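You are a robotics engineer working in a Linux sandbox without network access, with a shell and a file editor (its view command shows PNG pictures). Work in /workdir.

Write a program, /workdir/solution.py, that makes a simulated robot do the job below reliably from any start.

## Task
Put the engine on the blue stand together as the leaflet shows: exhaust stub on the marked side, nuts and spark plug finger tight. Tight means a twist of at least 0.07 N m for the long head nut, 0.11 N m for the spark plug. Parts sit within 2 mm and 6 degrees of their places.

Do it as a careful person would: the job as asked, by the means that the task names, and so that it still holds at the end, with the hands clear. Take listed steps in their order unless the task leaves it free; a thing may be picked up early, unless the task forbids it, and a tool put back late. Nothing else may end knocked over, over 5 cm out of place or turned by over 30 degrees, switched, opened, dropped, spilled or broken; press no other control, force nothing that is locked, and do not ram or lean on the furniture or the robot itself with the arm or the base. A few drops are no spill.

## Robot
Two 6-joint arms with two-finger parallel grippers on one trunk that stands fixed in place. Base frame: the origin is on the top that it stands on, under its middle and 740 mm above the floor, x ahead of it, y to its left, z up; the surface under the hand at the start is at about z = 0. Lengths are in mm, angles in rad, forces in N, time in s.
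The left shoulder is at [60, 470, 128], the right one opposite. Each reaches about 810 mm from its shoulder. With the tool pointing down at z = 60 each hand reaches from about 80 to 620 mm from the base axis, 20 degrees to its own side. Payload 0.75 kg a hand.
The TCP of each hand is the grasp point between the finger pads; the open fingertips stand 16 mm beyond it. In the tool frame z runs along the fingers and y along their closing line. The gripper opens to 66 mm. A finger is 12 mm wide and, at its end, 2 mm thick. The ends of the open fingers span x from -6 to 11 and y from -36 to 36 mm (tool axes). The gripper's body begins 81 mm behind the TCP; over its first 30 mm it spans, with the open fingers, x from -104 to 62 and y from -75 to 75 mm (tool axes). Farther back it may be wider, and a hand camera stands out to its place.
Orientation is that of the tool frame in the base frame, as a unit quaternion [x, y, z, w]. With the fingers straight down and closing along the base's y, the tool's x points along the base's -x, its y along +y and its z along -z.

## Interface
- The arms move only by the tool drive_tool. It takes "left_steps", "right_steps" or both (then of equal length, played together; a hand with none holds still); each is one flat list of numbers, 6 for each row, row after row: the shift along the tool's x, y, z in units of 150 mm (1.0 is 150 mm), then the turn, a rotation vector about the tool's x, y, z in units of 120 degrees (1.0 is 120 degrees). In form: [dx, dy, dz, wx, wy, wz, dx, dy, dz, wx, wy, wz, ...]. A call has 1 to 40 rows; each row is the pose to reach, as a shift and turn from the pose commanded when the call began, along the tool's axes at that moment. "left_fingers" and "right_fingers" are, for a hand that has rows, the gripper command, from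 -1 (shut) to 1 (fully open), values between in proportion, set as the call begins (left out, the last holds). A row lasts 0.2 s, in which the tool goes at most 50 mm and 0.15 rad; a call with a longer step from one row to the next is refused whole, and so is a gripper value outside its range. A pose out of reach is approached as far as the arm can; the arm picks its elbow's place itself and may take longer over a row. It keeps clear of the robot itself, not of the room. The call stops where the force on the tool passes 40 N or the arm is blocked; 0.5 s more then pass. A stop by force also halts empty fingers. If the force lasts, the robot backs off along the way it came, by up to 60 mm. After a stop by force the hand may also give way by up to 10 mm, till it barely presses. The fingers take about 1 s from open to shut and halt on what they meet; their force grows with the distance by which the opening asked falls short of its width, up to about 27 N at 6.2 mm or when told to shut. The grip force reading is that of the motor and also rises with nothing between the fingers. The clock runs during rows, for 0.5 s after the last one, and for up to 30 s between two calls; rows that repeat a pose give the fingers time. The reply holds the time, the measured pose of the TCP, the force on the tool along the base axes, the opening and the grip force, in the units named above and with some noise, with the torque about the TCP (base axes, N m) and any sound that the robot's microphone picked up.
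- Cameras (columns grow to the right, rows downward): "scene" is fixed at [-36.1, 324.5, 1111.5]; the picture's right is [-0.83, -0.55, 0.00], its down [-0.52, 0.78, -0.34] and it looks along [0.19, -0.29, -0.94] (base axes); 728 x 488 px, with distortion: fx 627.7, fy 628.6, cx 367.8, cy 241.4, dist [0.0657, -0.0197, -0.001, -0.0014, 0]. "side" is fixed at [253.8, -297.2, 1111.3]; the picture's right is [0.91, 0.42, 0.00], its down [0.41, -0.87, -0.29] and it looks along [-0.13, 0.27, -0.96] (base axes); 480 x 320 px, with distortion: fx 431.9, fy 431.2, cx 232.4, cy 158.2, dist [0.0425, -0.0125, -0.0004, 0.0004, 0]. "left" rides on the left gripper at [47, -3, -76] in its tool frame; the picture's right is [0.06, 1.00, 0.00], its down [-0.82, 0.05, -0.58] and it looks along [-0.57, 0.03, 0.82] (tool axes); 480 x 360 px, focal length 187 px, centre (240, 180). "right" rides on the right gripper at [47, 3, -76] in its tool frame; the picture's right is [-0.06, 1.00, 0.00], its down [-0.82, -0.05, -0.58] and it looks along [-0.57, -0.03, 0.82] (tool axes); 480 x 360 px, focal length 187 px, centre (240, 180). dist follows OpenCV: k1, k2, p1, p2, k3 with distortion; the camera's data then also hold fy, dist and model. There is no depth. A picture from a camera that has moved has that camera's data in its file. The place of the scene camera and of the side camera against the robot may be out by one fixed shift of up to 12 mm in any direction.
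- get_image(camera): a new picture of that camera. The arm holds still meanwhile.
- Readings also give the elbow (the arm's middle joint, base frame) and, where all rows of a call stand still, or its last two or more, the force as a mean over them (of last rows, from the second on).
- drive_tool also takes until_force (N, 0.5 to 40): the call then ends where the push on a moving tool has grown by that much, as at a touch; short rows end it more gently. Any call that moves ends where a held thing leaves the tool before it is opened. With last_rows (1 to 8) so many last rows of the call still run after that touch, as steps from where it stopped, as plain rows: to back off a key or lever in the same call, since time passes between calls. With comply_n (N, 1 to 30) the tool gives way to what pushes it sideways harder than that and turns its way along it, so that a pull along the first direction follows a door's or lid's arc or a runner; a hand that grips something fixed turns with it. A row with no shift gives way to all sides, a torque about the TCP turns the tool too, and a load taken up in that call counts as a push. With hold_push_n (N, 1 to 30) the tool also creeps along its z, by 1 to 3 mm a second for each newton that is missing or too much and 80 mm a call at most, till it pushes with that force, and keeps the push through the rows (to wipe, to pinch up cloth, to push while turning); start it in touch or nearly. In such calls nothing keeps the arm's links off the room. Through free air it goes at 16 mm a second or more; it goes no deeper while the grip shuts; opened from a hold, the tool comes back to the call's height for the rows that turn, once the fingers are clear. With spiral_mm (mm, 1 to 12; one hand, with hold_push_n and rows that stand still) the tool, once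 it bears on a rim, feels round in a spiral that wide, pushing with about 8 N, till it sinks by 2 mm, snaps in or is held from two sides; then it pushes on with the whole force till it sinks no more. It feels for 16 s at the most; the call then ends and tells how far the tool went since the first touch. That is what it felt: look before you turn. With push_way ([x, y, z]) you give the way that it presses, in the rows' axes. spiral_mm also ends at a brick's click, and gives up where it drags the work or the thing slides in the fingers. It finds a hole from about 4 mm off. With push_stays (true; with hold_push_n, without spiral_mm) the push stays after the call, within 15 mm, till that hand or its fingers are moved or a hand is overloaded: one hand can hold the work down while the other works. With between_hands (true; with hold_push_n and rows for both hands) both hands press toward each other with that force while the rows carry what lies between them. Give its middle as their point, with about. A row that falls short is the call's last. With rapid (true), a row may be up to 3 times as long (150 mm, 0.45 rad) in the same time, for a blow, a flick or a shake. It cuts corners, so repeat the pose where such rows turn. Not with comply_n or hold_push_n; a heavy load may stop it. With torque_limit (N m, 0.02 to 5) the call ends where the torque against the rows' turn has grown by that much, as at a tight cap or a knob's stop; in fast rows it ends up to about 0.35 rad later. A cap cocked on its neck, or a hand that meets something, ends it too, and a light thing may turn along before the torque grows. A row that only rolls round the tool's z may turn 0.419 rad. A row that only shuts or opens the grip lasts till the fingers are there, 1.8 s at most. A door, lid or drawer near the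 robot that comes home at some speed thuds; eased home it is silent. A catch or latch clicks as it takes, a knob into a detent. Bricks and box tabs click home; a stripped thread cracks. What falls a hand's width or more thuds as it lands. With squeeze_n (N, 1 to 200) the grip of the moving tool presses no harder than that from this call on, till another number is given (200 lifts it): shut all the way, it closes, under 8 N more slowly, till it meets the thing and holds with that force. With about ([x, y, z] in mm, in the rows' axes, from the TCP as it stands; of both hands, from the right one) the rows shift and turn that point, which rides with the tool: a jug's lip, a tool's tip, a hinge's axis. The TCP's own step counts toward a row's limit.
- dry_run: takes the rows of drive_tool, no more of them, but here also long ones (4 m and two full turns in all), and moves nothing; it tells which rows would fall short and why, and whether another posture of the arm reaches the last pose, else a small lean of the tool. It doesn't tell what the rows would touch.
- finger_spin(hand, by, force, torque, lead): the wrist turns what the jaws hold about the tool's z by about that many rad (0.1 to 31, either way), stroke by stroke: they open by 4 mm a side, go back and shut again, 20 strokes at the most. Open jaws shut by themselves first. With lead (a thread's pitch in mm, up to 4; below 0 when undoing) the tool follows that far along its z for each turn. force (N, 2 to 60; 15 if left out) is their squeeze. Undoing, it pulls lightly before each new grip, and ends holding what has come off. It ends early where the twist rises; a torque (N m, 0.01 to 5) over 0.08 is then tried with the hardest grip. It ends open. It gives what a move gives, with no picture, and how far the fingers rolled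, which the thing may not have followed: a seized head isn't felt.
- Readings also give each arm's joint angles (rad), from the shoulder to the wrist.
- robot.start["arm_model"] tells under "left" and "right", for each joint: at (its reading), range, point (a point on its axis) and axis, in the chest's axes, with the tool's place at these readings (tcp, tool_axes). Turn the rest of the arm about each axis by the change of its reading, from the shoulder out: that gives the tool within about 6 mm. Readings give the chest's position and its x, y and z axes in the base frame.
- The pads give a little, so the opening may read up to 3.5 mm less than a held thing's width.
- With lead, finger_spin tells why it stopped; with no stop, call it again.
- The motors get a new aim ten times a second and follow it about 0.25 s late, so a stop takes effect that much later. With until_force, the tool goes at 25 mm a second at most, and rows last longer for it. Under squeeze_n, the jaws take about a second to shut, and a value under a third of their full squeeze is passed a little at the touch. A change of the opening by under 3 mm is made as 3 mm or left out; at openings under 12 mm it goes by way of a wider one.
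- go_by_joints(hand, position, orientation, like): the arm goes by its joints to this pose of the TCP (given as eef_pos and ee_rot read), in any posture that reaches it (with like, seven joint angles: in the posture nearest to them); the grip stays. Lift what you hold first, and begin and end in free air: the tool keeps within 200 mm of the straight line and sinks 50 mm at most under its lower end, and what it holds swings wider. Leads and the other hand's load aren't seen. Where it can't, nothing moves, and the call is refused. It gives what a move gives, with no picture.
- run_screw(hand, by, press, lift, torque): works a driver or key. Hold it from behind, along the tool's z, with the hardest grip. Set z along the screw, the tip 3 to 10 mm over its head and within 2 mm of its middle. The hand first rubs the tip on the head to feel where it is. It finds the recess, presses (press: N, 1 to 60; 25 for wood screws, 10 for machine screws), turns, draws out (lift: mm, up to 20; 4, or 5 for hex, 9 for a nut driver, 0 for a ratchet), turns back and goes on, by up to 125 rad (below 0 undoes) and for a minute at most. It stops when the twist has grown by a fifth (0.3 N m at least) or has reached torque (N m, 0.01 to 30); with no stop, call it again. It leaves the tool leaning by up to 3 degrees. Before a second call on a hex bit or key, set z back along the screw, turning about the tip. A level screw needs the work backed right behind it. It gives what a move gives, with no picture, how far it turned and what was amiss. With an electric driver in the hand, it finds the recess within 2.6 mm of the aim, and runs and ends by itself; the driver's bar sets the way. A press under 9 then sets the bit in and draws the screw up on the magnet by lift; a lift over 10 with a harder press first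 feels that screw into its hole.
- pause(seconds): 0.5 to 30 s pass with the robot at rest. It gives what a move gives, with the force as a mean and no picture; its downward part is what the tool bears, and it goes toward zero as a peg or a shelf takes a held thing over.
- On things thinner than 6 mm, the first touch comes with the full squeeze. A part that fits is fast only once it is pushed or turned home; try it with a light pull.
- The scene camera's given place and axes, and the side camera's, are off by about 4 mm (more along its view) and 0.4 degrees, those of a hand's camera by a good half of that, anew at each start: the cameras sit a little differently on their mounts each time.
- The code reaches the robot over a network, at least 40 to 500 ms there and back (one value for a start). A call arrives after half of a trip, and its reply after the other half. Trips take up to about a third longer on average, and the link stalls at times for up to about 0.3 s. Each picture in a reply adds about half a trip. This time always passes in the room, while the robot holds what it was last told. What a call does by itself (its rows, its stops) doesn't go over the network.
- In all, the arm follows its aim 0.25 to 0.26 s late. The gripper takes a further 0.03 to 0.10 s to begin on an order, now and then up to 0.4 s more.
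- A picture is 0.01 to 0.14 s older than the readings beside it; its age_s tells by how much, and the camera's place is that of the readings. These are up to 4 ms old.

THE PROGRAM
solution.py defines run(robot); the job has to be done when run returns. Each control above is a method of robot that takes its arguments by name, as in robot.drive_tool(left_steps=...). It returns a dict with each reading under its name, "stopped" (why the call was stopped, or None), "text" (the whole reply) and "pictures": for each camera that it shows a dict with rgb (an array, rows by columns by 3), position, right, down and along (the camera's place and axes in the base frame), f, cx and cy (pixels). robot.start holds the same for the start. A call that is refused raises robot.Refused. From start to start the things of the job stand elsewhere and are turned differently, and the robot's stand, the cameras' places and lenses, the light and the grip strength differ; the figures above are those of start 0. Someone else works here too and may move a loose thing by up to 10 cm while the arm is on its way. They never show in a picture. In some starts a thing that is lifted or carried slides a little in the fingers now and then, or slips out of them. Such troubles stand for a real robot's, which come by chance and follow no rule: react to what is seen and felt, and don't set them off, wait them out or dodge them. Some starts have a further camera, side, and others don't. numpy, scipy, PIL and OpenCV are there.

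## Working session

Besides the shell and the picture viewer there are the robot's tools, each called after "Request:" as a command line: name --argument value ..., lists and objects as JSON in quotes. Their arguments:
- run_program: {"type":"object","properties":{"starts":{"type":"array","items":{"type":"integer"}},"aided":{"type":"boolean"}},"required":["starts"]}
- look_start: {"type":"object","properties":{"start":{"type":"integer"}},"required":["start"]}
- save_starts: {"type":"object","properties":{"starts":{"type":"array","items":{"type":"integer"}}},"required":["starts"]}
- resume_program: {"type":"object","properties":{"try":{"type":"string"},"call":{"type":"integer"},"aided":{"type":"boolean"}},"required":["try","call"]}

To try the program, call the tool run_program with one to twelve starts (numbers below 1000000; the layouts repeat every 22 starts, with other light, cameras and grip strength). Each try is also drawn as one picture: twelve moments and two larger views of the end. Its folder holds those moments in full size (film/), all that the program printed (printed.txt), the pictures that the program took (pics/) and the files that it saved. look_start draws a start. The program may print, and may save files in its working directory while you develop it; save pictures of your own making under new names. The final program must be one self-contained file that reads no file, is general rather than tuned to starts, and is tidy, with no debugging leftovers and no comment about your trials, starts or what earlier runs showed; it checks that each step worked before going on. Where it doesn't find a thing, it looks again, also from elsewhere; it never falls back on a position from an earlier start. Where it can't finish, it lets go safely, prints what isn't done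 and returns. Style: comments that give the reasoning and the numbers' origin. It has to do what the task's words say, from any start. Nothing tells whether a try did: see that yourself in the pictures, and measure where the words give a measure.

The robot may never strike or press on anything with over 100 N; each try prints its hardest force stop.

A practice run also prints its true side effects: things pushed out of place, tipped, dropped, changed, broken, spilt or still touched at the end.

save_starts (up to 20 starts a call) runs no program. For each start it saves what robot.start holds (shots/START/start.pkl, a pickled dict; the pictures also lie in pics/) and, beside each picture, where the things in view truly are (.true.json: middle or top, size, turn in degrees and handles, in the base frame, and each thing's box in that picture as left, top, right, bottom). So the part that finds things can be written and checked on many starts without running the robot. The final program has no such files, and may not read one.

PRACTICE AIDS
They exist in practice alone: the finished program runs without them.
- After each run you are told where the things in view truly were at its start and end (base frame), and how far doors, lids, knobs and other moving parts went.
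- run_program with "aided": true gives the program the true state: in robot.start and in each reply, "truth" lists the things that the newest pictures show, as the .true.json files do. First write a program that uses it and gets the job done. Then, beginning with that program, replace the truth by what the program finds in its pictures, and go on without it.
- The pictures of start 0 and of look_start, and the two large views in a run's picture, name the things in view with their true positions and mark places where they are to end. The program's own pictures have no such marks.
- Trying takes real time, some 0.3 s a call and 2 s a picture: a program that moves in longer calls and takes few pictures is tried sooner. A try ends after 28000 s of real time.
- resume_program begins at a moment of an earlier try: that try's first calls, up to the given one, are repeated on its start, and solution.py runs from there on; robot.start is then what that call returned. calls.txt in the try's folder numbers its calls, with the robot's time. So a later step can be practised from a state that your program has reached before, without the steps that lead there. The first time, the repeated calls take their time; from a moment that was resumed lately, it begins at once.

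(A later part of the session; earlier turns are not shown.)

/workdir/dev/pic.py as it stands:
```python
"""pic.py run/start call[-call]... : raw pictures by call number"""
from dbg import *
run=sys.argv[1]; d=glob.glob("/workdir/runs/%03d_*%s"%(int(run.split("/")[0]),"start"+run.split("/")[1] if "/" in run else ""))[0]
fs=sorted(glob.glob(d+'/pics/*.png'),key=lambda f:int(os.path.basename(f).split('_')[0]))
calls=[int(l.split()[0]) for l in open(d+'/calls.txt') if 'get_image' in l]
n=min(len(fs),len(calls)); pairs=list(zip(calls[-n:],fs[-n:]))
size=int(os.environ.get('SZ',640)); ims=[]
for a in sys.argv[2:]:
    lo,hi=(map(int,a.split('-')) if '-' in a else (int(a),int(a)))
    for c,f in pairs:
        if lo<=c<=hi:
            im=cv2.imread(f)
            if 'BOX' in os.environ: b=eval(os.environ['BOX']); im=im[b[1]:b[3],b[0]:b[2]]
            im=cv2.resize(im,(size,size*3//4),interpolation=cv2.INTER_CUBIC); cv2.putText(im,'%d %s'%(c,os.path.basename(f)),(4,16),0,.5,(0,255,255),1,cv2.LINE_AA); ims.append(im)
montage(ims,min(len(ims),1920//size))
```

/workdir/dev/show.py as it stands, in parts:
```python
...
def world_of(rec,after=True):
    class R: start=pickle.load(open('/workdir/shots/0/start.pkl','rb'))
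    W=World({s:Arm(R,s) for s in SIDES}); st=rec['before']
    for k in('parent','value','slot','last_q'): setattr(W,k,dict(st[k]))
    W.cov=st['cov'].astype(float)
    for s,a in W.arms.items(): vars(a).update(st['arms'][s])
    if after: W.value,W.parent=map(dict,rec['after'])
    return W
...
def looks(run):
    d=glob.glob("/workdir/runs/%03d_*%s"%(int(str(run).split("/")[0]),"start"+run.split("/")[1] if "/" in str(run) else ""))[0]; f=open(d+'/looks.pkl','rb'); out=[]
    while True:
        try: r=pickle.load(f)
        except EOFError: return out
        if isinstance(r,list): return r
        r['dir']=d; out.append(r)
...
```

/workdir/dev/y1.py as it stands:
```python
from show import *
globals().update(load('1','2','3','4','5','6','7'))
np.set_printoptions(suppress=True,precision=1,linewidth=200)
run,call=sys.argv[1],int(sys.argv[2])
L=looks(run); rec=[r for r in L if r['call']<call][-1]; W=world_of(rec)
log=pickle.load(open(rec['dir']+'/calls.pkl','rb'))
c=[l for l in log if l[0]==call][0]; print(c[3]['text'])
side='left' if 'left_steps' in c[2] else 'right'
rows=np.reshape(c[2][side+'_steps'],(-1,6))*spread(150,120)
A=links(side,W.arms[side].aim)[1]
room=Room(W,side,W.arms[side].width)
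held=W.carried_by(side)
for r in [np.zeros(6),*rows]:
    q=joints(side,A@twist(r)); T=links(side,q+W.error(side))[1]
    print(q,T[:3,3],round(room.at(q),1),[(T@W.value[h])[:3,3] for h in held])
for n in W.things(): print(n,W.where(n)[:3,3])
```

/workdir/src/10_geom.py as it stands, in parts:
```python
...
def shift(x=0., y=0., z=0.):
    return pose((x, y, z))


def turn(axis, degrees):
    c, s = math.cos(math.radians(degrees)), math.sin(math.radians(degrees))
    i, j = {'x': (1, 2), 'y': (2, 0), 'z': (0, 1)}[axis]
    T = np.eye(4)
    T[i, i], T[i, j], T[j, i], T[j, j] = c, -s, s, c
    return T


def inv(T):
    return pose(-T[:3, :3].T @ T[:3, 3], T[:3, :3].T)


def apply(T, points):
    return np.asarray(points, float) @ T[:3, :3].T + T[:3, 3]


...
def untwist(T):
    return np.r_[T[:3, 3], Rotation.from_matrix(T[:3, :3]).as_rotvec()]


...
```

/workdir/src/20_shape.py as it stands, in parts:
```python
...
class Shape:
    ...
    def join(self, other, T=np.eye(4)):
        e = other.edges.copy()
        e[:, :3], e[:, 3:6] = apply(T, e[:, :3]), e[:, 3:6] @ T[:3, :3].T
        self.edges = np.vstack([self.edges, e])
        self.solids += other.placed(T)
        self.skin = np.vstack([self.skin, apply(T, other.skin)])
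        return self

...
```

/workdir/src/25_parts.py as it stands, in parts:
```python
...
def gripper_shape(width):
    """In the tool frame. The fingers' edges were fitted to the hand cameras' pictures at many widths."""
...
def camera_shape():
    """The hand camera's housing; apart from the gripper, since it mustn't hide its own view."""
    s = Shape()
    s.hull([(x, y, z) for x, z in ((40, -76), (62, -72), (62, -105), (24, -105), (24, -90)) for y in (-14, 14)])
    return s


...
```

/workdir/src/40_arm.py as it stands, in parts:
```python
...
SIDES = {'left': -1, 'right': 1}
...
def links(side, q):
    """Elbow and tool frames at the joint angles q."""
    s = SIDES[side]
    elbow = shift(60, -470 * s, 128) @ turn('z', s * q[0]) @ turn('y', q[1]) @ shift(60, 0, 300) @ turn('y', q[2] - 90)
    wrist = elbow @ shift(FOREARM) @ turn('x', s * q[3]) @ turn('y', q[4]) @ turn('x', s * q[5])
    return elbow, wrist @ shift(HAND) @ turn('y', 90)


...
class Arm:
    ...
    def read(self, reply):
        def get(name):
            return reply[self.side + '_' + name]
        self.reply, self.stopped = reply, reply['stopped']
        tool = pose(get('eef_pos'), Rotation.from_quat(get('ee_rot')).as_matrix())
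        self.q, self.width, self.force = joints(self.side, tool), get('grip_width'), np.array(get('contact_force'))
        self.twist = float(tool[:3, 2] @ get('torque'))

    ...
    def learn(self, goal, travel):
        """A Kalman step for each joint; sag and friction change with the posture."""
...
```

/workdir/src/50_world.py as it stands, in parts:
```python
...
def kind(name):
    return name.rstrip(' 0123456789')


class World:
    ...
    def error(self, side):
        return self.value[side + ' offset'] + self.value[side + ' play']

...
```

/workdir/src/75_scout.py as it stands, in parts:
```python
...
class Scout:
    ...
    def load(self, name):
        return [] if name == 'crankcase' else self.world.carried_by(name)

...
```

```bash
cd /workdir; sed -n 822,888p runs/026_start12/printed.txt | cut -c1-200 | grep -v "see . crank\|see . cyl\|see . head"; cd dev; BOX='(150,40,330,175)' SZ=480 python3 pic.py 26/12 412-429 651-654
```

```text
   #408 see r nut 6 0.60 moved [-0.15 -0.08  0.11  0.2  -0.19 -0.08]
   #409 t745 r n14 by [ 23.95  89.88 188.61] miss [ 0.45  0.02 -0.91] dq [-0.2  -0.04  0.25  0.38 -0.23 -0.34] F [2.7 5.3 1.7]
   #410 see r right 0.50 moved [0. 0. 0. 0. 0. 0.]
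   #410 see r nut 6 0.42 moved [ 0.18 -0.11 -0.33 -0.43 -0.62 -0.41]
   #410 see r nut 6 0.51 moved [ 4.86  2.01 -1.3   8.29 -6.77 -0.28]
replan [ 0.53  2.34  0.72  3.23 10.82  0.36] 5.299999999999997
   #411 t748 r n6 by [4.94 2.98 1.93] miss [ 0.66 -0.68 -4.53] dq [-0.05  0.25  0.39 -0.14  0.03  0.19] F [-1.9 -2.4 -1.5]
   #412 see r right 0.57 moved [0. 0. 0. 0. 0. 0.]
   #412 see r nut 6 0.40 moved [0. 0. 0. 0. 0. 0.]
   #412 see r nut 6 0.41 moved [ 0.16  0.3  -0.75  1.04  0.58 -1.3 ]
   #413 t751 r n1 by [-0.82  1.01 -0.86] miss [-0.88 -0.91  1.56] dq [ 0.12 -0.39  0.29 -0.2  -0.12  0.13] F [-3.1 -4.7 -4.1]
   #414 t752 r n3 by [ 0.9   0.94 -9.06] miss [-0.1   0.46  1.06] dq [ 0.02 -0.03 -0.12  0.05 -0.05  0.07] F [2.6 5.2 2.6]
   #415 see r right 0.47 moved [0. 0. 0. 0. 0. 0.]
   #415 see r nut 6 0.35 moved [0. 0. 0. 0. 0. 0.]
   #415 see r nut 6 0.41 moved [-4.69 -4.93  3.05 11.59 -3.75  3.34]
over [-4.99 -4.93  8.45] 12.17535009261921
   #416 t757 r n11 by [  8.73  -7.03 -17.52] miss [ 1.67 -0.27  3.82] dq [-0.13 -0.26 -0.35 -0.15 -0.    0.03] F [2.6 3.5 3.4]
   #417 see r right 0.51 moved [0. 0. 0. 0. 0. 0.]
   #417 see r nut 6 0.33 moved [0. 0. 0. 0. 0. 0.]
   #417 see r nut 6 0.36 moved [0. 0. 0. 0. 0. 0.]
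after [ 0.16  2.   -1.67] 0.6799317247102152 [2.6 3.5 3.4]
   #418 t763 r n17 by [-1.83  0.37 -6.9 ] miss [ 2.03 -0.37  6.6 ] dq [-0.18 -0.45 -0.56 -0.13  0.06  0.13] F [-0.5 -4.9  1.7]
   #419 see r right 0.53 moved [0. 0. 0. 0. 0. 0.]
   #419 see r nut 6 0.41 moved [  1.49   4.84  -3.91 -12.83   7.16  -0.62]
   #419 see r nut 6 0.53 moved [  6.06  -0.77  -2.53  -2.04 -15.93   0.07]
wiggle [7.09 5.88 0.46] 16.289264411146526 [-0.5 -4.9  1.7]
   #420 t766 r fingers 21.0 -> 21.1 force 0.0 moved [0.6 1.  0.3]
   #421 see r nut 6 0.31 moved [0. 0. 0. 0. 0. 0.]
let go [0.  0.  5.5] 0.0
   #422 t768 r n1 by [ 2.8  -2.54  5.9 ] miss [ 0.   -0.16  0.6 ] dq [ 0.04  0.05 -0.24 -0.14  0.23  0.26] F [-0.9 -3.2 -1.7]
   #423 t770 r n3 by [-0.1   0.05 20.22] miss [ 0.4  -0.05  1.48] dq [-0.03 -0.04 -0.23 -0.03  0.08  0.24] F [-1.7 -3.1 -1.4]
   #424 see r nut 6 0.40 moved [0. 0. 0. 0. 0. 0.]
   #426 t778 r n34 by [ 16.63 -43.45  47.25] miss [-0.33 -0.05 -0.25] dq [ 0.18  0.02 -0.19 -0.48  0.11  0.25] F [2.4 3.9 3.1]
   #427 see r right 0.59 moved [0. 0. 0. 0. 0. 0.]
   #427 see r nut 6 0.25 moved [0. 0. 0. 0. 0. 0.]
   #428 t782 r n8 by [-44.11  -9.63   1.8 ] miss [ 0.71 -0.27 -1.1 ] dq [-0.29  0.14 -0.03  0.49  0.24 -0.63] F [2.1 2.5 1.5]
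   #429 see r nut 6 0.37 moved [0. 0. 0. 0. 0. 0.]
clear [ 0.  -0.   5.5] 0.0 0.37417878088417916
```

View /workdir/v/a.png

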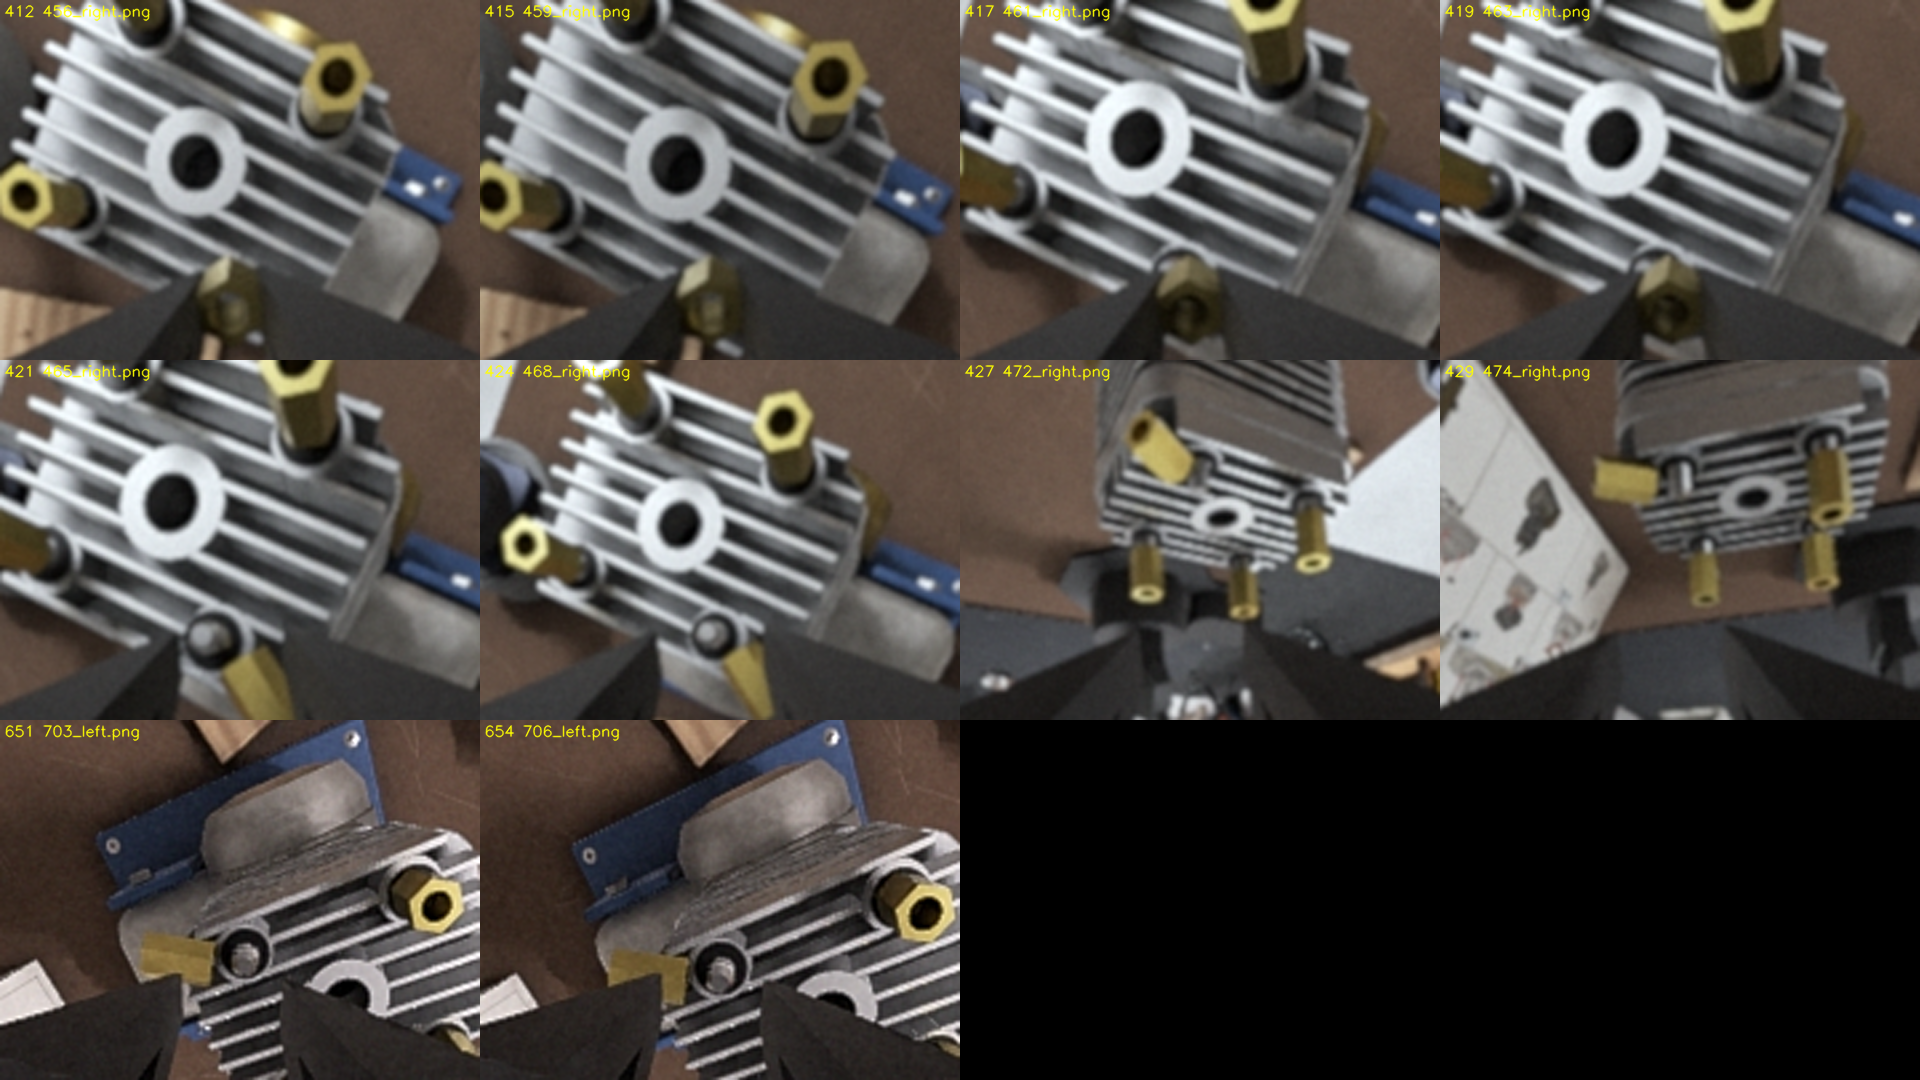

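```bash
cd /workdir
python3 - <<'E'
import pickle,glob
for d in sorted(glob.glob('runs/02[56]_*')):
    try: log=pickle.load(open(d+'/calls.pkl','rb'))
    except Exception as e: print(d,e); continue
    last=None
    for c,n,kw,r in log:
        for l in r['text'].split('\n'):
            if ('hardest' in l or 'heard' in l) and l!=last:
                print(d[5:],c,n,l[:150]); 
                if 'hardest' in l: last=l
E
```

```text
026_start4 701 drive_tool hardest press of base, trunk or arm so far: 35 N
026_start5 96 drive_tool heard: thud
026_start5 96 drive_tool stops so far: 1, the hardest at 41 N
```

```bash
cd /workdir; L=$(grep -n "#701 " runs/026_start4/printed.txt | head -1 | cut -d: -f1); sed -n $((L-12)),$((L+10))p runs/026_start4/printed.txt | cut -c1-220; cd dev; python3 y1.py 26/4 701 | grep -v "^nut\|^washer\|^dowel\|^right_\|chest"
```

```text
   #696 see s crankcase 0.58 moved [ 0.    0.02  0.03 -0.   -0.    0.  ]
   #696 see s board+ 0.70 moved [ 0.03 -0.11 -0.03 -0.   -0.    0.05]
   #696 see s rest 0.90 moved [-0.13  0.05 -0.02  0.    0.    0.02]
   #696 see s leaflet 0.75 moved [ 0.   -0.03 -0.01 -0.    0.    0.  ]
   #696 see s crankcase 0.55 moved [-0.   -0.01  0.    0.    0.   -0.  ]
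   #696 see s board+ 0.72 moved [-0.04 -0.05  0.02 -0.   -0.   -0.  ]
   #696 see s rest 0.88 moved [-0.07 -0.04  0.   -0.    0.01  0.01]
   #696 see s leaflet 0.65 moved [ 0.02  0.02  0.03  0.01  0.   -0.  ]
   #697 t1342 r fingers 30.8 -> 31.0 force 0.0 moved [-1.6 -3.4 -1.5]
   #699 t1350 r n32 by [-211.58    3.7  -187.81] miss [ 5.08  0.5  -3.49] dq [-1.52  0.88  0.13 -0.2  -0.66 -0.69] F [ 4.7  2.2 -1.4]
   #700 see r board+ 0.77 moved [ 0.58 -0.45 -0.61 -0.08 -0.2   0.25]
   #700 see r plug 10 0.73 moved [-0.08 -0.01  0.11 -0.   -0.06 -0.17]
   #701 t1353 r n6 by [ -6.15  -0.62 -55.69] miss [-1.35 -0.38 -0.01] dq [ 0.54  0.19 -0.08 -0.1   0.14 -0.13] F [1.9 0.  1.6]
   #702 see r board+ 0.63 moved [ 0.   -0.2   0.21 -0.08  0.01  0.02]
   #702 see r plug 10 0.63 moved [ 0.02  0.05  0.08 -0.02 -0.02 -0.25]
   #703 t1357 r n8 by [  0.88   0.86 -19.17] miss [ 0.32 -0.46 -0.13] dq [-0.26  0.16  0.   -0.06  0.11 -0.68] F [0.7 0.4 0.5]
   #704 see r board+ 0.63 moved [-0.41 -1.27 -0.06  0.   -0.    0.03]
   #704 see r plug 10 0.54 moved [ 0.01  0.04 -0.   -0.01 -0.01 -0.07]
take miss [ 1.08  0.17 -1.06]
   #705 t1359 r fingers 0.0 -> 19.6 force 33.1 moved [-0.2 -0.  -0.5]
   #706 see r plug 10 0.60 moved [ 0.38  0.18 -0.16 -0.22 -0.06 -0.22]
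   #707 t1362 r n5 by [ 0.93 -0.38 39.23] miss [1.17 0.48 0.07] dq [-0.04 -0.02 -0.17 -0.14 -0.08 -0.68] F [-0.2 -0.7 -2.1]
   #708 see r crankcase 0.00 moved [0. 0. 0. 0. 0. 0.]
time_s: 1353.3
left_eef_pos: [298.4, 470.3, 327.7]
left_ee_rot: [0.003, 1.0, 0.01, -0.006]
left_contact_force: [1.8, -0.5, 1.1]
left_torque: [0.01, -0.04, 0.01]
left_grip_width: 20.2
left_grasp_force: 0.0
left_joint angles: [0.016, -0.339, 0.0, 1.581, -0.023, 1.911, 0.0]
left_elbow: [17.0, 471.0, 431.0]
right joints allow a turn about the tool's z of: [5.585, -0.524]
the right upper arm leant on something, up to 35 N
hardest press of base, trunk or arm so far: 35 N
[  46.6  -24.9  143.8   32.    91.6 -135.2] [  52.7 -311.9  136.6] 3.6 []
[  46.1  -22.5  145.1   32.    89.3 -136.8] [  54.3 -311.6  124.1] 12.6 []
[  46.4  -21.1  146.2   32.1   87.3 -138.1] [  53.5 -311.6  114.6] 10.3 []
[  46.7  -19.6  147.3   32.2   85.2 -139.6] [  52.7 -311.7  105.1] 10.5 []
[  47.   -18.   148.3   32.4   83.  -141. ] [  51.9 -311.7   95.5] 8.0 []
[  47.2  -16.2  149.2   32.7   80.8 -142.5] [  51.  -311.7   86. ] 7.5 []
[  47.5  -14.3  150.1   33.    78.6 -144.1] [  50.2 -311.8   76.5] 7.5 []
[  47.5  -14.3  150.1   33.    78.6 -144.1] [  50.2 -311.8   76.5] 7.5 []
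plug 10 [  46.9 -312.9   15.2]
base gasket [199.4  22.  116.9]
head gasket [200.5  21.5 186.8]
crankcase [200.1  21.5 118. ]
board [  74.6 -236.4   -1. ]
rest [ 61.4 262.2  -0. ]
cylinder [199.7  21.4 108.7]
head [200.5  21.6 188. ]
leaflet [465.  303.9   0.6]
```

```bash
cd /workdir/dev; cat > y2.py <<'E'
from show import *
globals().update(load('1','2','3','4','5','6','7'))
np.set_printoptions(suppress=True,precision=0,linewidth=200)
out=[]
for run in ['26/4','26/3','26/2','26/12','26/1','26/6','26/7','26/8','26/19','26/5','26/9']:
    L=looks(run); W=world_of(L[-1])
    log=pickle.load(open(L[0]['dir']+'/calls.pkl','rb'))
    for c,n,kw,r in log:
        if n!='drive_tool': continue
        side='left' if 'left_steps' in kw else 'right'
        a=W.arms[side]; a.read(r); q=a.q+W.error(side)
        if q[2]<125: continue
        s=SIDES[side]
        U=shift(60,-470*s,128)@turn('z',s*q[0])@turn('y',q[1])
        hand=camera_shape().join(gripper_shape(round(a.width)))
        P=apply(inv(U)@links(side,q)[1],hand.skin)
        d=np.hypot(np.hypot(P[:,0],P[:,1]),np.maximum(0,-P[:,2])); k=d.argmin()
        out.append((d[k],run,c,side,P[k],hand.skin[k],q))
out.sort(key=lambda o:o[0]); seen={}
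for o in out:
    seen[o[1]]=seen.get(o[1],0)+1
    if seen[o[1]]<5 and o[0]<100: print('%.0f'%o[0],*o[1:])
E
python3 y2.py; ls ../runs/026_start4/film
```

```text
77 26/12 99 left [ 66. -37. -14.] [ -24.  -75. -102.] [  70.  -18.  156.   33.   59. -133.]
78 26/12 97 left [ 67. -37. -14.] [ -24.  -75. -102.] [  70.  -18.  156.   33.   59. -133.]
79 26/12 95 left [ 61. -47. -17.] [-24. -75. -81.] [  70.  -23.  155.   31.   64. -130.]
79 26/4 705 right [ 69.  37. -12.] [-24.  75. -81.] [  46.   -9.  152.   37.   72. -150.]
80 26/4 703 right [ 70.  36. -12.] [-24.  75. -81.] [  46.   -9.  152.   37.   72. -150.]
80 26/12 101 left [ 74.  -8. -30.] [ 24. -75. -81.] [  70.  -27.  152.   30.   70. -126.]
82 26/3 177 left [ 76. -23. -22.] [-105.  -23. -100.] [  44.  -20.  151.   -0.   48. -155.]
82 26/3 179 left [ 76. -23. -22.] [-105.  -23. -100.] [  44.  -19.  151.   -0.   48. -155.]
82 26/4 701 right [74. 36.  3.] [-24.  75. -81.] [  46.  -14.  151.   36.   77. -146.]
85 26/3 175 left [ 82. -22.  -7.] [-105.  -23. -100.] [  44.  -23.  148.   -0.   54. -156.]
87 26/4 707 right [80. 36. 15.] [-24.  75. -81.] [  46.  -18.  149.   35.   82. -143.]
93 26/3 181 left [ 90. -24.   6.] [-105.  -23. -100.] [  44.  -25.  146.    0.   59. -155.]
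95 26/5 88 left [ 89.  10. -31.] [ 24.  75. -81.] [ 71. -25. 150.   5.  58.  55.]
96 26/5 92 left [ 88.  11. -35.] [ 24.  75. -91.] [ 71. -20. 152.   6.  52.  54.]
96 26/5 90 left [ 89.  11. -35.] [ 24.  75. -91.] [ 71. -21. 152.   6.  52.  55.]
98 26/5 94 left [ 95.  11. -18.] [ 24.  75. -81.] [ 72. -28. 147.   5.  63.  55.]
00_0s.png
01_73s.png
02_109s.png
03_176s.png
04_250s.png
05_396s.png
06_527s.png
07_768s.png
08_881s.png
09_1091s.png
10_1275s.png
11_1501s.png
```

```bash
cd /workdir/dev; cat > y3.py <<'E'
from show import *
globals().update(load('1','2','3','4','5','6','7'))
np.set_printoptions(suppress=True,precision=1,linewidth=200)
for run in ['26/4','26/3','26/2','26/12','26/1','26/6','26/7','26/8','26/19','26/5','26/9','25/0','25/11','25/14','14']:
    try: L=looks(run); W=world_of(L[-1]); log=pickle.load(open(L[0]['dir']+'/calls.pkl','rb'))
    except Exception as e: print(run,e); continue
    out=[]
    for c,n,kw,r in log:
        if n!='drive_tool' or 'right_steps' not in kw: continue
        a=W.arms['right']; a.read(r); q=a.q
        elbow,tool=links('right',q)
        knee=apply(elbow@turn('y',90-q[2]),(-60,0,0))
        out.append((knee[1],c,knee,q,'leant' in r['text']))
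    out.sort(key=lambda o:o[0])
    for o in out[:2]: print(run,*o[1:])
E
python3 y3.py; python3 pic.py 26/4 695-700
```

```text
26/4 699 [ -23.3 -552.9  404. ] [  44.8  -23.1  144.2   31.6   91.1 -135.6] True
26/4 327 [  26.8 -551.2  414.9] [ 67.7 -17.  130.4  -5.5  77.1 -13.6] False
26/3 22 [  20.4 -559.7  411.5] [  66.2  -19.1  134.7   18.3   75.5 -127. ] False
26/3 705 [ -29.7 -550.5  402.7] [  41.9  -23.7  135.1   14.8   89.1 -148.8] False
26/2 460 [  12.9 -554.8  411.9] [  61.   -18.9  133.     4.2   80.9 -161.5] False
26/2 347 [  32.3 -550.3  415.7] [ 71.  -16.5 131.5   6.7  79.   27.6] False
26/12 428 [  31.4 -528.1  420.9] [ 63.8 -12.5  99.   15.2  49.9 -21.2] False
26/12 297 [  16.2 -527.3  419.2] [ 52.6 -13.9 114.9   7.8  84.   50. ] False
26/1 21 [  39.8 -520.3  423.1] [  68.1  -10.4  137.1   47.3   70.4 -124.6] False
26/1 20 [  39.8 -520.2  423.1] [  68.1  -10.4  137.1   47.2   70.5 -124.6] False
26/6 88 [  19.3 -500.1  423.7] [ 36.5  -9.7  84.    1.5 105.2  37.3] False
26/6 48 [  59.7 -470.5  428. ] [ 55.7  -0.1 114.8  18.9  65.5  78.3] False
26/7 19 [  28.6 -556.   413.7] [ 69.9 -17.8 133.2  26.1  64.1 -96.2] False
26/7 27 [  36.8 -534.7  420. ] [  70.3  -13.3  138.6   27.5   55.  -100.6] False
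26/8 90 [   3.4 -510.9  419.8] [ 35.8 -13.5  75.2  -0.4 118.9  35.4] False
26/8 89 [  18.  -503.7  423.1] [ 38.8 -10.3  73.4   1.1 115.9  27.8] False
26/19 20 [ -30.4 -533.8  406.8] [ 35.2 -21.6 103.   49.5  94.3 -17. ] False
26/19 52 [  40.3 -531.1  421. ] [  72.1  -12.4  139.    54.    57.6 -110. ] False
26/5 50 [  44.3 -517.2  423.8] [ 71.6  -9.5 125.2  13.8  54.1 134.8] False
26/5 58 [  51.8 -494.7  426.9] [ 71.7  -5.  129.4  15.5  46.  131.3] False
26/9 52 [  49.5 -503.7  425.9] [ 72.7  -6.8 123.4  19.1  70.4  59.3] False
26/9 51 [  51.5 -497.   426.7] [ 72.6  -5.4 102.8  16.8  78.1  34.9] False
25/0 64 [  38.5 -534.5  420.2] [ 71.5 -13.1 108.   32.3  86.6  78.1] False
25/0 60 [  40.9 -529.2  421.5] [ 72.1 -12.  114.9  32.5  79.6  74.6] False
25/11 71 [  43.1 -519.   423.5] [  71.   -10.    98.5   14.    76.3 -141.8] False
25/11 19 [  53.4 -491.   427.2] [72.4 -4.2 57.  24.1 92.7 18.4] False
25/14 331 [  32.2 -561.1  412.5] [ 73.  -18.5 132.4   7.3  79.7  13.2] False
25/14 308 [  21.6 -557.4  412.4] [  66.3  -18.6  132.    12.9   69.7 -115.7] False
14 'dir'
```

View /workdir/v/a.png

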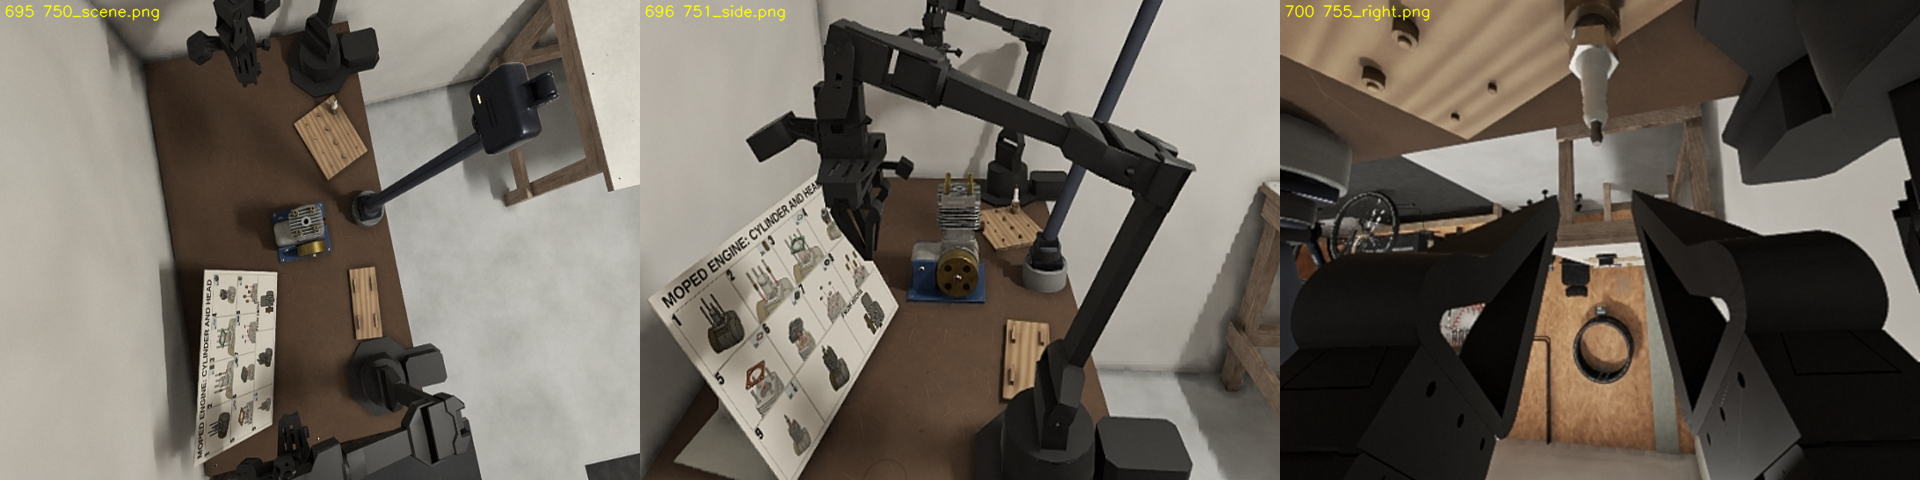

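```bash
cd /workdir; grep -H "^replan" runs/02[56]_*/printed.txt | cut -c6-120; cd dev; cat > y4.py <<'E'
from show import *
import collections
np.set_printoptions(suppress=True,precision=2,linewidth=200)
S=collections.defaultdict(list)
for run in ['26/4','26/3','26/2','26/12','26/1','26/6','26/7','26/8','26/19','26/5','26/9','25/14']:
    for r in looks(run):
        done=set()
        for n,o,s in r['seen']:
            if n in SIDES or n in done or r['camera'][0]=='s': continue
            done.add(n); p=r['before']['parent'].get(n)
            S[kind(n),'held' if p in SIDES else p].append(s)
for k,v in sorted(S.items(),key=str):
    v=np.array(v); print(k,len(v),'zero',(v==0).sum(),np.percentile(v[v>0],[0,2,10,25,50,75]))
E
python3 y4.py
```

```text
026_start12/printed.txt:replan [ 1.32  0.88 -0.26  0.04 10.69 -0.18] 5.299999999999997
026_start12/printed.txt:replan [ 0.53  2.34  0.72  3.23 10.82  0.36] 5.299999999999997
026_start4/printed.txt:replan [ 0.84  0.3  -3.94  1.23 -0.13 -0.18] 0.0
('base gasket', 'crankcase') 10 zero 0 [0.73 0.74 0.76 0.78 0.8  0.82]
('base gasket', 'held') 40 zero 0 [0.67 0.68 0.72 0.75 0.78 0.86]
('base gasket', 'rest') 21 zero 0 [0.81 0.82 0.84 0.87 0.88 0.9 ]
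('board', 'bench') 210 zero 0 [0.54 0.57 0.6  0.64 0.68 0.74]
('crankcase', 'bench') 1515 zero 119 [0.09 0.39 0.55 0.63 0.69 0.77]
('cylinder', 'bench') 15 zero 0 [0.75 0.76 0.78 0.81 0.85 0.88]
('cylinder', 'crankcase') 1139 zero 659 [0.07 0.21 0.34 0.55 0.68 0.79]
('cylinder', 'held') 41 zero 0 [0.68 0.71 0.73 0.75 0.78 0.8 ]
('dowel', 'board') 72 zero 0 [0.26 0.33 0.49 0.57 0.65 0.71]
('dowel', 'crankcase') 48 zero 20 [0.01 0.09 0.33 0.42 0.61 0.75]
('dowel', 'held') 201 zero 9 [0.02 0.35 0.48 0.55 0.62 0.72]
('head gasket', 'crankcase') 10 zero 0 [0.71 0.72 0.74 0.78 0.81 0.83]
('head gasket', 'held') 31 zero 0 [0.63 0.64 0.66 0.7  0.79 0.86]
('head gasket', 'rest') 15 zero 0 [0.76 0.77 0.8  0.84 0.87 0.9 ]
('head', 'bench') 31 zero 0 [0.63 0.64 0.69 0.79 0.83 0.84]
('head', 'crankcase') 1067 zero 44 [0.21 0.28 0.31 0.53 0.66 0.73]
('head', 'held') 32 zero 0 [0.68 0.69 0.7  0.72 0.76 0.82]
('nut', 'board') 62 zero 0 [0.34 0.49 0.61 0.65 0.76 0.83]
('nut', 'crankcase') 387 zero 0 [0.25 0.58 0.75 0.8  0.83 0.87]
('nut', 'held') 117 zero 0 [0.33 0.4  0.54 0.6  0.68 0.81]
('plug', 'board') 9 zero 0 [0.54 0.55 0.61 0.63 0.66 0.68]
('plug', 'crankcase') 397 zero 0 [0.45 0.53 0.64 0.68 0.72 0.75]
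('plug', 'held') 15 zero 0 [0.58 0.58 0.59 0.61 0.7  0.72]
('rest', 'bench') 36 zero 0 [0.71 0.72 0.73 0.74 0.77 0.81]
('washer', 'board') 65 zero 0 [0.23 0.47 0.59 0.64 0.69 0.74]
('washer', 'crankcase') 40 zero 0 [0.55 0.61 0.64 0.66 0.73 0.88]
('washer', 'held') 147 zero 0 [0.14 0.46 0.56 0.61 0.7  0.82]
```

```bash
cd /workdir; for s in 4 12; do L=$(grep -n "^replan" runs/026_start$s/printed.txt | head -1 | cut -d: -f1); sed -n $((L-14)),$((L+3))p runs/026_start$s/printed.txt | cut -c1-200 | grep -v "see . crank\|see . cyl.*0.00"; echo; done; grep -n "head" runs/025_start14/printed.txt | sed -n 8,40p | cut -c1-160 | grep -v "see s"
```

```text
   #171 see l head 0.80 moved [ 0.76  0.27 -0.54 -0.07 -0.01 -0.2 ]
   #172 t371 l n8 by [  0.01  -0.44 -19.16] miss [-1.11 -0.56  0.76] dq [ 0.19 -0.18 -0.04  0.1   0.4   0.02] F [-0.2 -0.3  2. ]
   #173 see l head 0.79 moved [ 0.35 -0.08 -0.18 -0.1   0.02 -0.06]
take miss [ 0.89 -0.7  -0.84]
   #174 t374 l fingers 0.0 -> 29.9 force 32.8 moved [ 0.   0.1 -0.4]
   #175 see l head 0.80 moved [ 0.58 -0.19 -0.1  -0.2   0.09 -0.33]
   #176 t379 l n5 by [ 0.2   0.42 39.95] miss [-1.2  -0.52 -2.05] dq [ 0.01  0.06  0.41  0.29 -0.49 -0.67] F [-0.4 -0.3 -5.5]
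   #177 see l head 0.78 moved [0.   0.04 0.01 0.17 0.02 0.03]
   #178 t386 l n18 by [ -46.63 -361.47  202.25] miss [ 0.63 -0.03  1.55] dq [-0.05  0.02 -0.33 -0.05  0.13  0.22] F [-0.7  5.8 -5.8]
   #179 see l head 0.71 moved [-0.35 -0.07 -3.77 -0.07  0.91  0.06]
replan [ 0.84  0.3  -3.94  1.23 -0.13 -0.18] 0.0
   #180 t391 l n1 by [-0.54  0.36  2.32] miss [ 1.24 -0.46 -1.92] dq [-0.09  0.61 -0.58 -0.09  0.53  0.21] F [ 2.3 -6.5  1.1]

   #51 see r dowel 1 0.34 moved [0. 0. 0. 0. 0. 0.]
   #52 t139 r n7 by [  0.24  -1.25 -60.26] miss [-0.24 -0.15  0.36] dq [-0.01 -0.13  0.1   0.09 -0.05 -0.09] F [0.6 0.5 1.5]
   #53 see r board+ 0.60 moved [-0.37  0.07 -0.38  0.04  0.07  0.09]
   #53 see r dowel 1 0.49 moved [ 0.28  0.27  0.03 -0.04  0.02  0.01]
   #54 t143 r n8 by [  0.71   0.19 -20.59] miss [-0.31  0.61  0.29] dq [ 0.1  -0.05 -0.    0.03 -0.12 -0.09] F [0.6 0.4 1.1]
   #55 see r board+ 0.57 moved [ 0.15  0.03 -0.28  0.03  0.02  0.04]
   #55 see r dowel 1 0.61 moved [ 0.04 -0.02  0.    0.01  0.02  0.01]
take miss [ 0.67  0.73 -0.32]
   #56 t147 r fingers 0.0 -> 8.6 force 33.3 moved [-0.3 -0.4 -0.5]
   #57 see r dowel 1 0.56 moved [-0.05  0.12 -0.11 -0.19  0.17 -0.  ]
   #58 t149 r n5 by [-0.2   0.21 40.02] miss [-0.   -0.41  0.18] dq [ 0.05  0.05 -0.12 -0.2   0.27  0.12] F [ 0.  -0.8 -2.8]
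   #59 see r dowel 1 0.43 moved [ 0.08 -0.09  0.1   1.07  0.09 -0.01]
   #59 see r dowel 1 0.49 moved [ 2.64  3.37 -1.4   8.41 -5.56  0.  ]
replan [ 1.32  0.88 -0.26  0.04 10.69 -0.18] 5.299999999999997
   #60 t154 r n10 by [107.59 160.87 189.9 ] miss [ 2.31 -0.37 -1.2 ] dq [-0.14  0.26 -0.28 -0.3   0.2   0.04] F [-3.4 -4.9 -3.5]
   #61 see r dowel 1 0.40 moved [0. 0. 0. 0. 0. 0.]

288:== mark fit head gasket 4 call 149 t 353.6 real 502 cpu 112 11:03:33
289:plan head gasket left drop 8.5 merit 2.41 tilt -45
304:   #156 see l head gasket 0.91 moved [ 0.02  0.03 -0.03 -0.08  0.05 -0.07]
307:   #158 see l head gasket 0.87 moved [ 0.01 -0.01  0.01  0.01 -0.04 -0.  ]
310:   #160 see l head gasket 0.92 moved [-0.01  0.02  0.03  0.03  0.01 -0.02]
313:   #162 see l head gasket 0.92 moved [ 0.14  0.26  0.08 -0.05 -0.04  0.51]
317:   #164 see l head gasket 0.89 moved [ 0.03  0.02 -0.01  0.06  0.05 -0.08]
321:   #167 see l head gasket 0.69 moved [ 0.08 -0.07 -0.18  0.06  0.07 -0.09]
326:   #170 see l head gasket 0.70 moved [ 0.02 -0.01 -0.02  0.1   0.06 -0.03]
331:   #172 see l head gasket 0.64 moved [-0.    0.03 -0.07  0.24 -0.15 -0.05]
336:   #174 see l head gasket 0.70 moved [-0.02  0.02 -0.    0.08 -0.06  0.01]
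341:   #176 see l head gasket 0.81 moved [-0.88 -0.4   0.98  0.1   0.11  0.01]
347:   #179 see l head gasket 0.81 moved [-0.04  0.11 -0.2   0.15 -0.02 -0.  ]
349:== mark fit head 5 call 179 t 419.1 real 595 cpu 121 11:05:05
350:plan head left drop 0.0 merit 3.50 tilt -20
353:   #182 see l head 0.84 moved [0.06 1.01 0.26 0.12 0.02 0.01]
355:   #184 see l head 0.85 moved [0.11 0.5  0.13 0.07 0.05 0.  ]
358:   #186 see l head 0.81 moved [ 0.95  0.56  0.1   0.07 -0.11  0.08]
364:   #190 see l head 0.83 moved [ 0.12 -0.3  -0.04 -0.07  0.    0.03]
370:   #194 see l head 0.82 moved [ 0.52  0.28  0.19  0.03 -0.05  0.02]
376:   #198 see l head 0.66 moved [ 1.    0.61  0.33  0.09 -0.11  0.08]
382:   #202 see l head 0.70 moved [ 0.56  0.07 -0.08  0.02 -0.03  0.01]
386:Could not put on a head: the fingers did not get round the head.
387:== trouble Trouble('the fingers did not get round the head') call 204   File "solution.py", line 1637, in fit
398:== mark fit head 5 call 208 t 470.5 real 641 cpu 124 11:05:51
399:plan head left drop 0.0 merit 3.50 tilt -25
402:   #211 see l head 0.81 moved [ 1.62  0.74  0.15  0.13 -0.21  0.02]
404:   #213 see l head 0.81 moved [ 1.6   0.47  0.51  0.07 -0.2   0.02]
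406:   #215 see l head 0.77 moved [ 1.01  0.25  0.16  0.01 -0.1   0.03]
```

```bash
cd /workdir/dev; cat > y5.py <<'E'
from show import *
np.set_printoptions(suppress=True,precision=1,linewidth=200)
for run in sys.argv[1:]:
    prev={}
    for r in looks(run):
        if 'after' not in r: continue
        val,par=r['after']
        for n,o,s in r['seen']:
            if n not in SIDES and par.get(n) in SIDES:
                sh=max(s for m,o,s in r['seen'] if m==n)
                if n in prev and prev[n][0]!=r['call']:
                    A,B=prev[n][1],val[n]
                    p=apply(inv(A),(4.2,0,12)); d=apply(B,p)-(4.2,0,12); rot=np.degrees(untwist(B@inv(A))[3:])
                    if np.linalg.norm(d)>1.3 or np.linalg.norm(rot)>4: print(run,r['call'],n,'pad shift',d,'rot',rot,'share %.2f -> %.2f'%(prev[n][2],sh))
                prev[n]=(r['call'],val[n],sh)
E
python3 y5.py 26/4 26/3 26/2 26/12 26/1 26/6 26/7 26/8 26/19 26/5 26/9 25/14 25/0 25/11
```

```text
26/4 179 head pad shift [0.1 0.  3.5] rot [-0.9  0.1 -0.1] share 0.78 -> 0.71
26/3 273 washer 2 pad shift [-0.2 -0.1 -0.4] rot [-0.4  4.3  0.2] share 0.65 -> 0.67
26/2 209 washer 2 pad shift [1.4 0.1 1. ] rot [-0.   0.3 -0. ] share 0.47 -> 0.75
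26/2 281 washer 2 pad shift [-3.6  0.1  0.4] rot [-0.  -6.2  0.1] share 0.49 -> 0.48
26/2 338 washer 4 pad shift [ 1.5 -0.3 -1.3] rot [ -1.  -10.9   0.3] share 0.46 -> 0.61
26/2 359 washer 5 pad shift [1.4 0.6 2.9] rot [0.3 3.  0. ] share 0.71 -> 0.68
26/12 59 dowel 1 pad shift [-2.8 -0.7  0.9] rot [  0.  -11.    0.1] share 0.56 -> 0.49
26/12 61 dowel 1 pad shift [ 1.8  0.8 -0.2] rot [2.6 1.5 1.2] share 0.49 -> 0.47
26/12 410 nut 6 pad shift [-3.7 -1.5  1. ] rot [ -3.2 -10.3   0.1] share 0.60 -> 0.51
26/12 415 nut 6 pad shift [ 9.  -4.   1.1] rot [-6.4 -9.5 -5.3] share 0.41 -> 0.41
26/12 419 nut 6 pad shift [-10.8   3.8   3.1] rot [15.5 -0.5  7.5] share 0.36 -> 0.53
26/6 57 dowel 1 pad shift [ 0.1  1.2 -1. ] rot [0.6 4.7 0.1] share 0.39 -> 0.46
26/6 72 dowel 1 pad shift [ 0.9 -0.6 -0. ] rot [ 0.1  4.8 -0. ] share 0.48 -> 0.56
26/7 69 dowel 0 pad shift [1.9 0.2 1. ] rot [ 0.5 -0.3  0.2] share 0.56 -> 0.55
26/7 73 dowel 0 pad shift [-1.2 -1.7 -0. ] rot [-1.5 -0.3 -0.6] share 0.58 -> 0.70
25/14 234 head pad shift [-0.6  0.4 -1.3] rot [ 0.1 -0.2  0.3] share 0.85 -> 0.84
25/14 440 nut 8 pad shift [1.4 0.2 1. ] rot [ 0.8 -2.5 -0.3] share 0.82 -> 0.73
```

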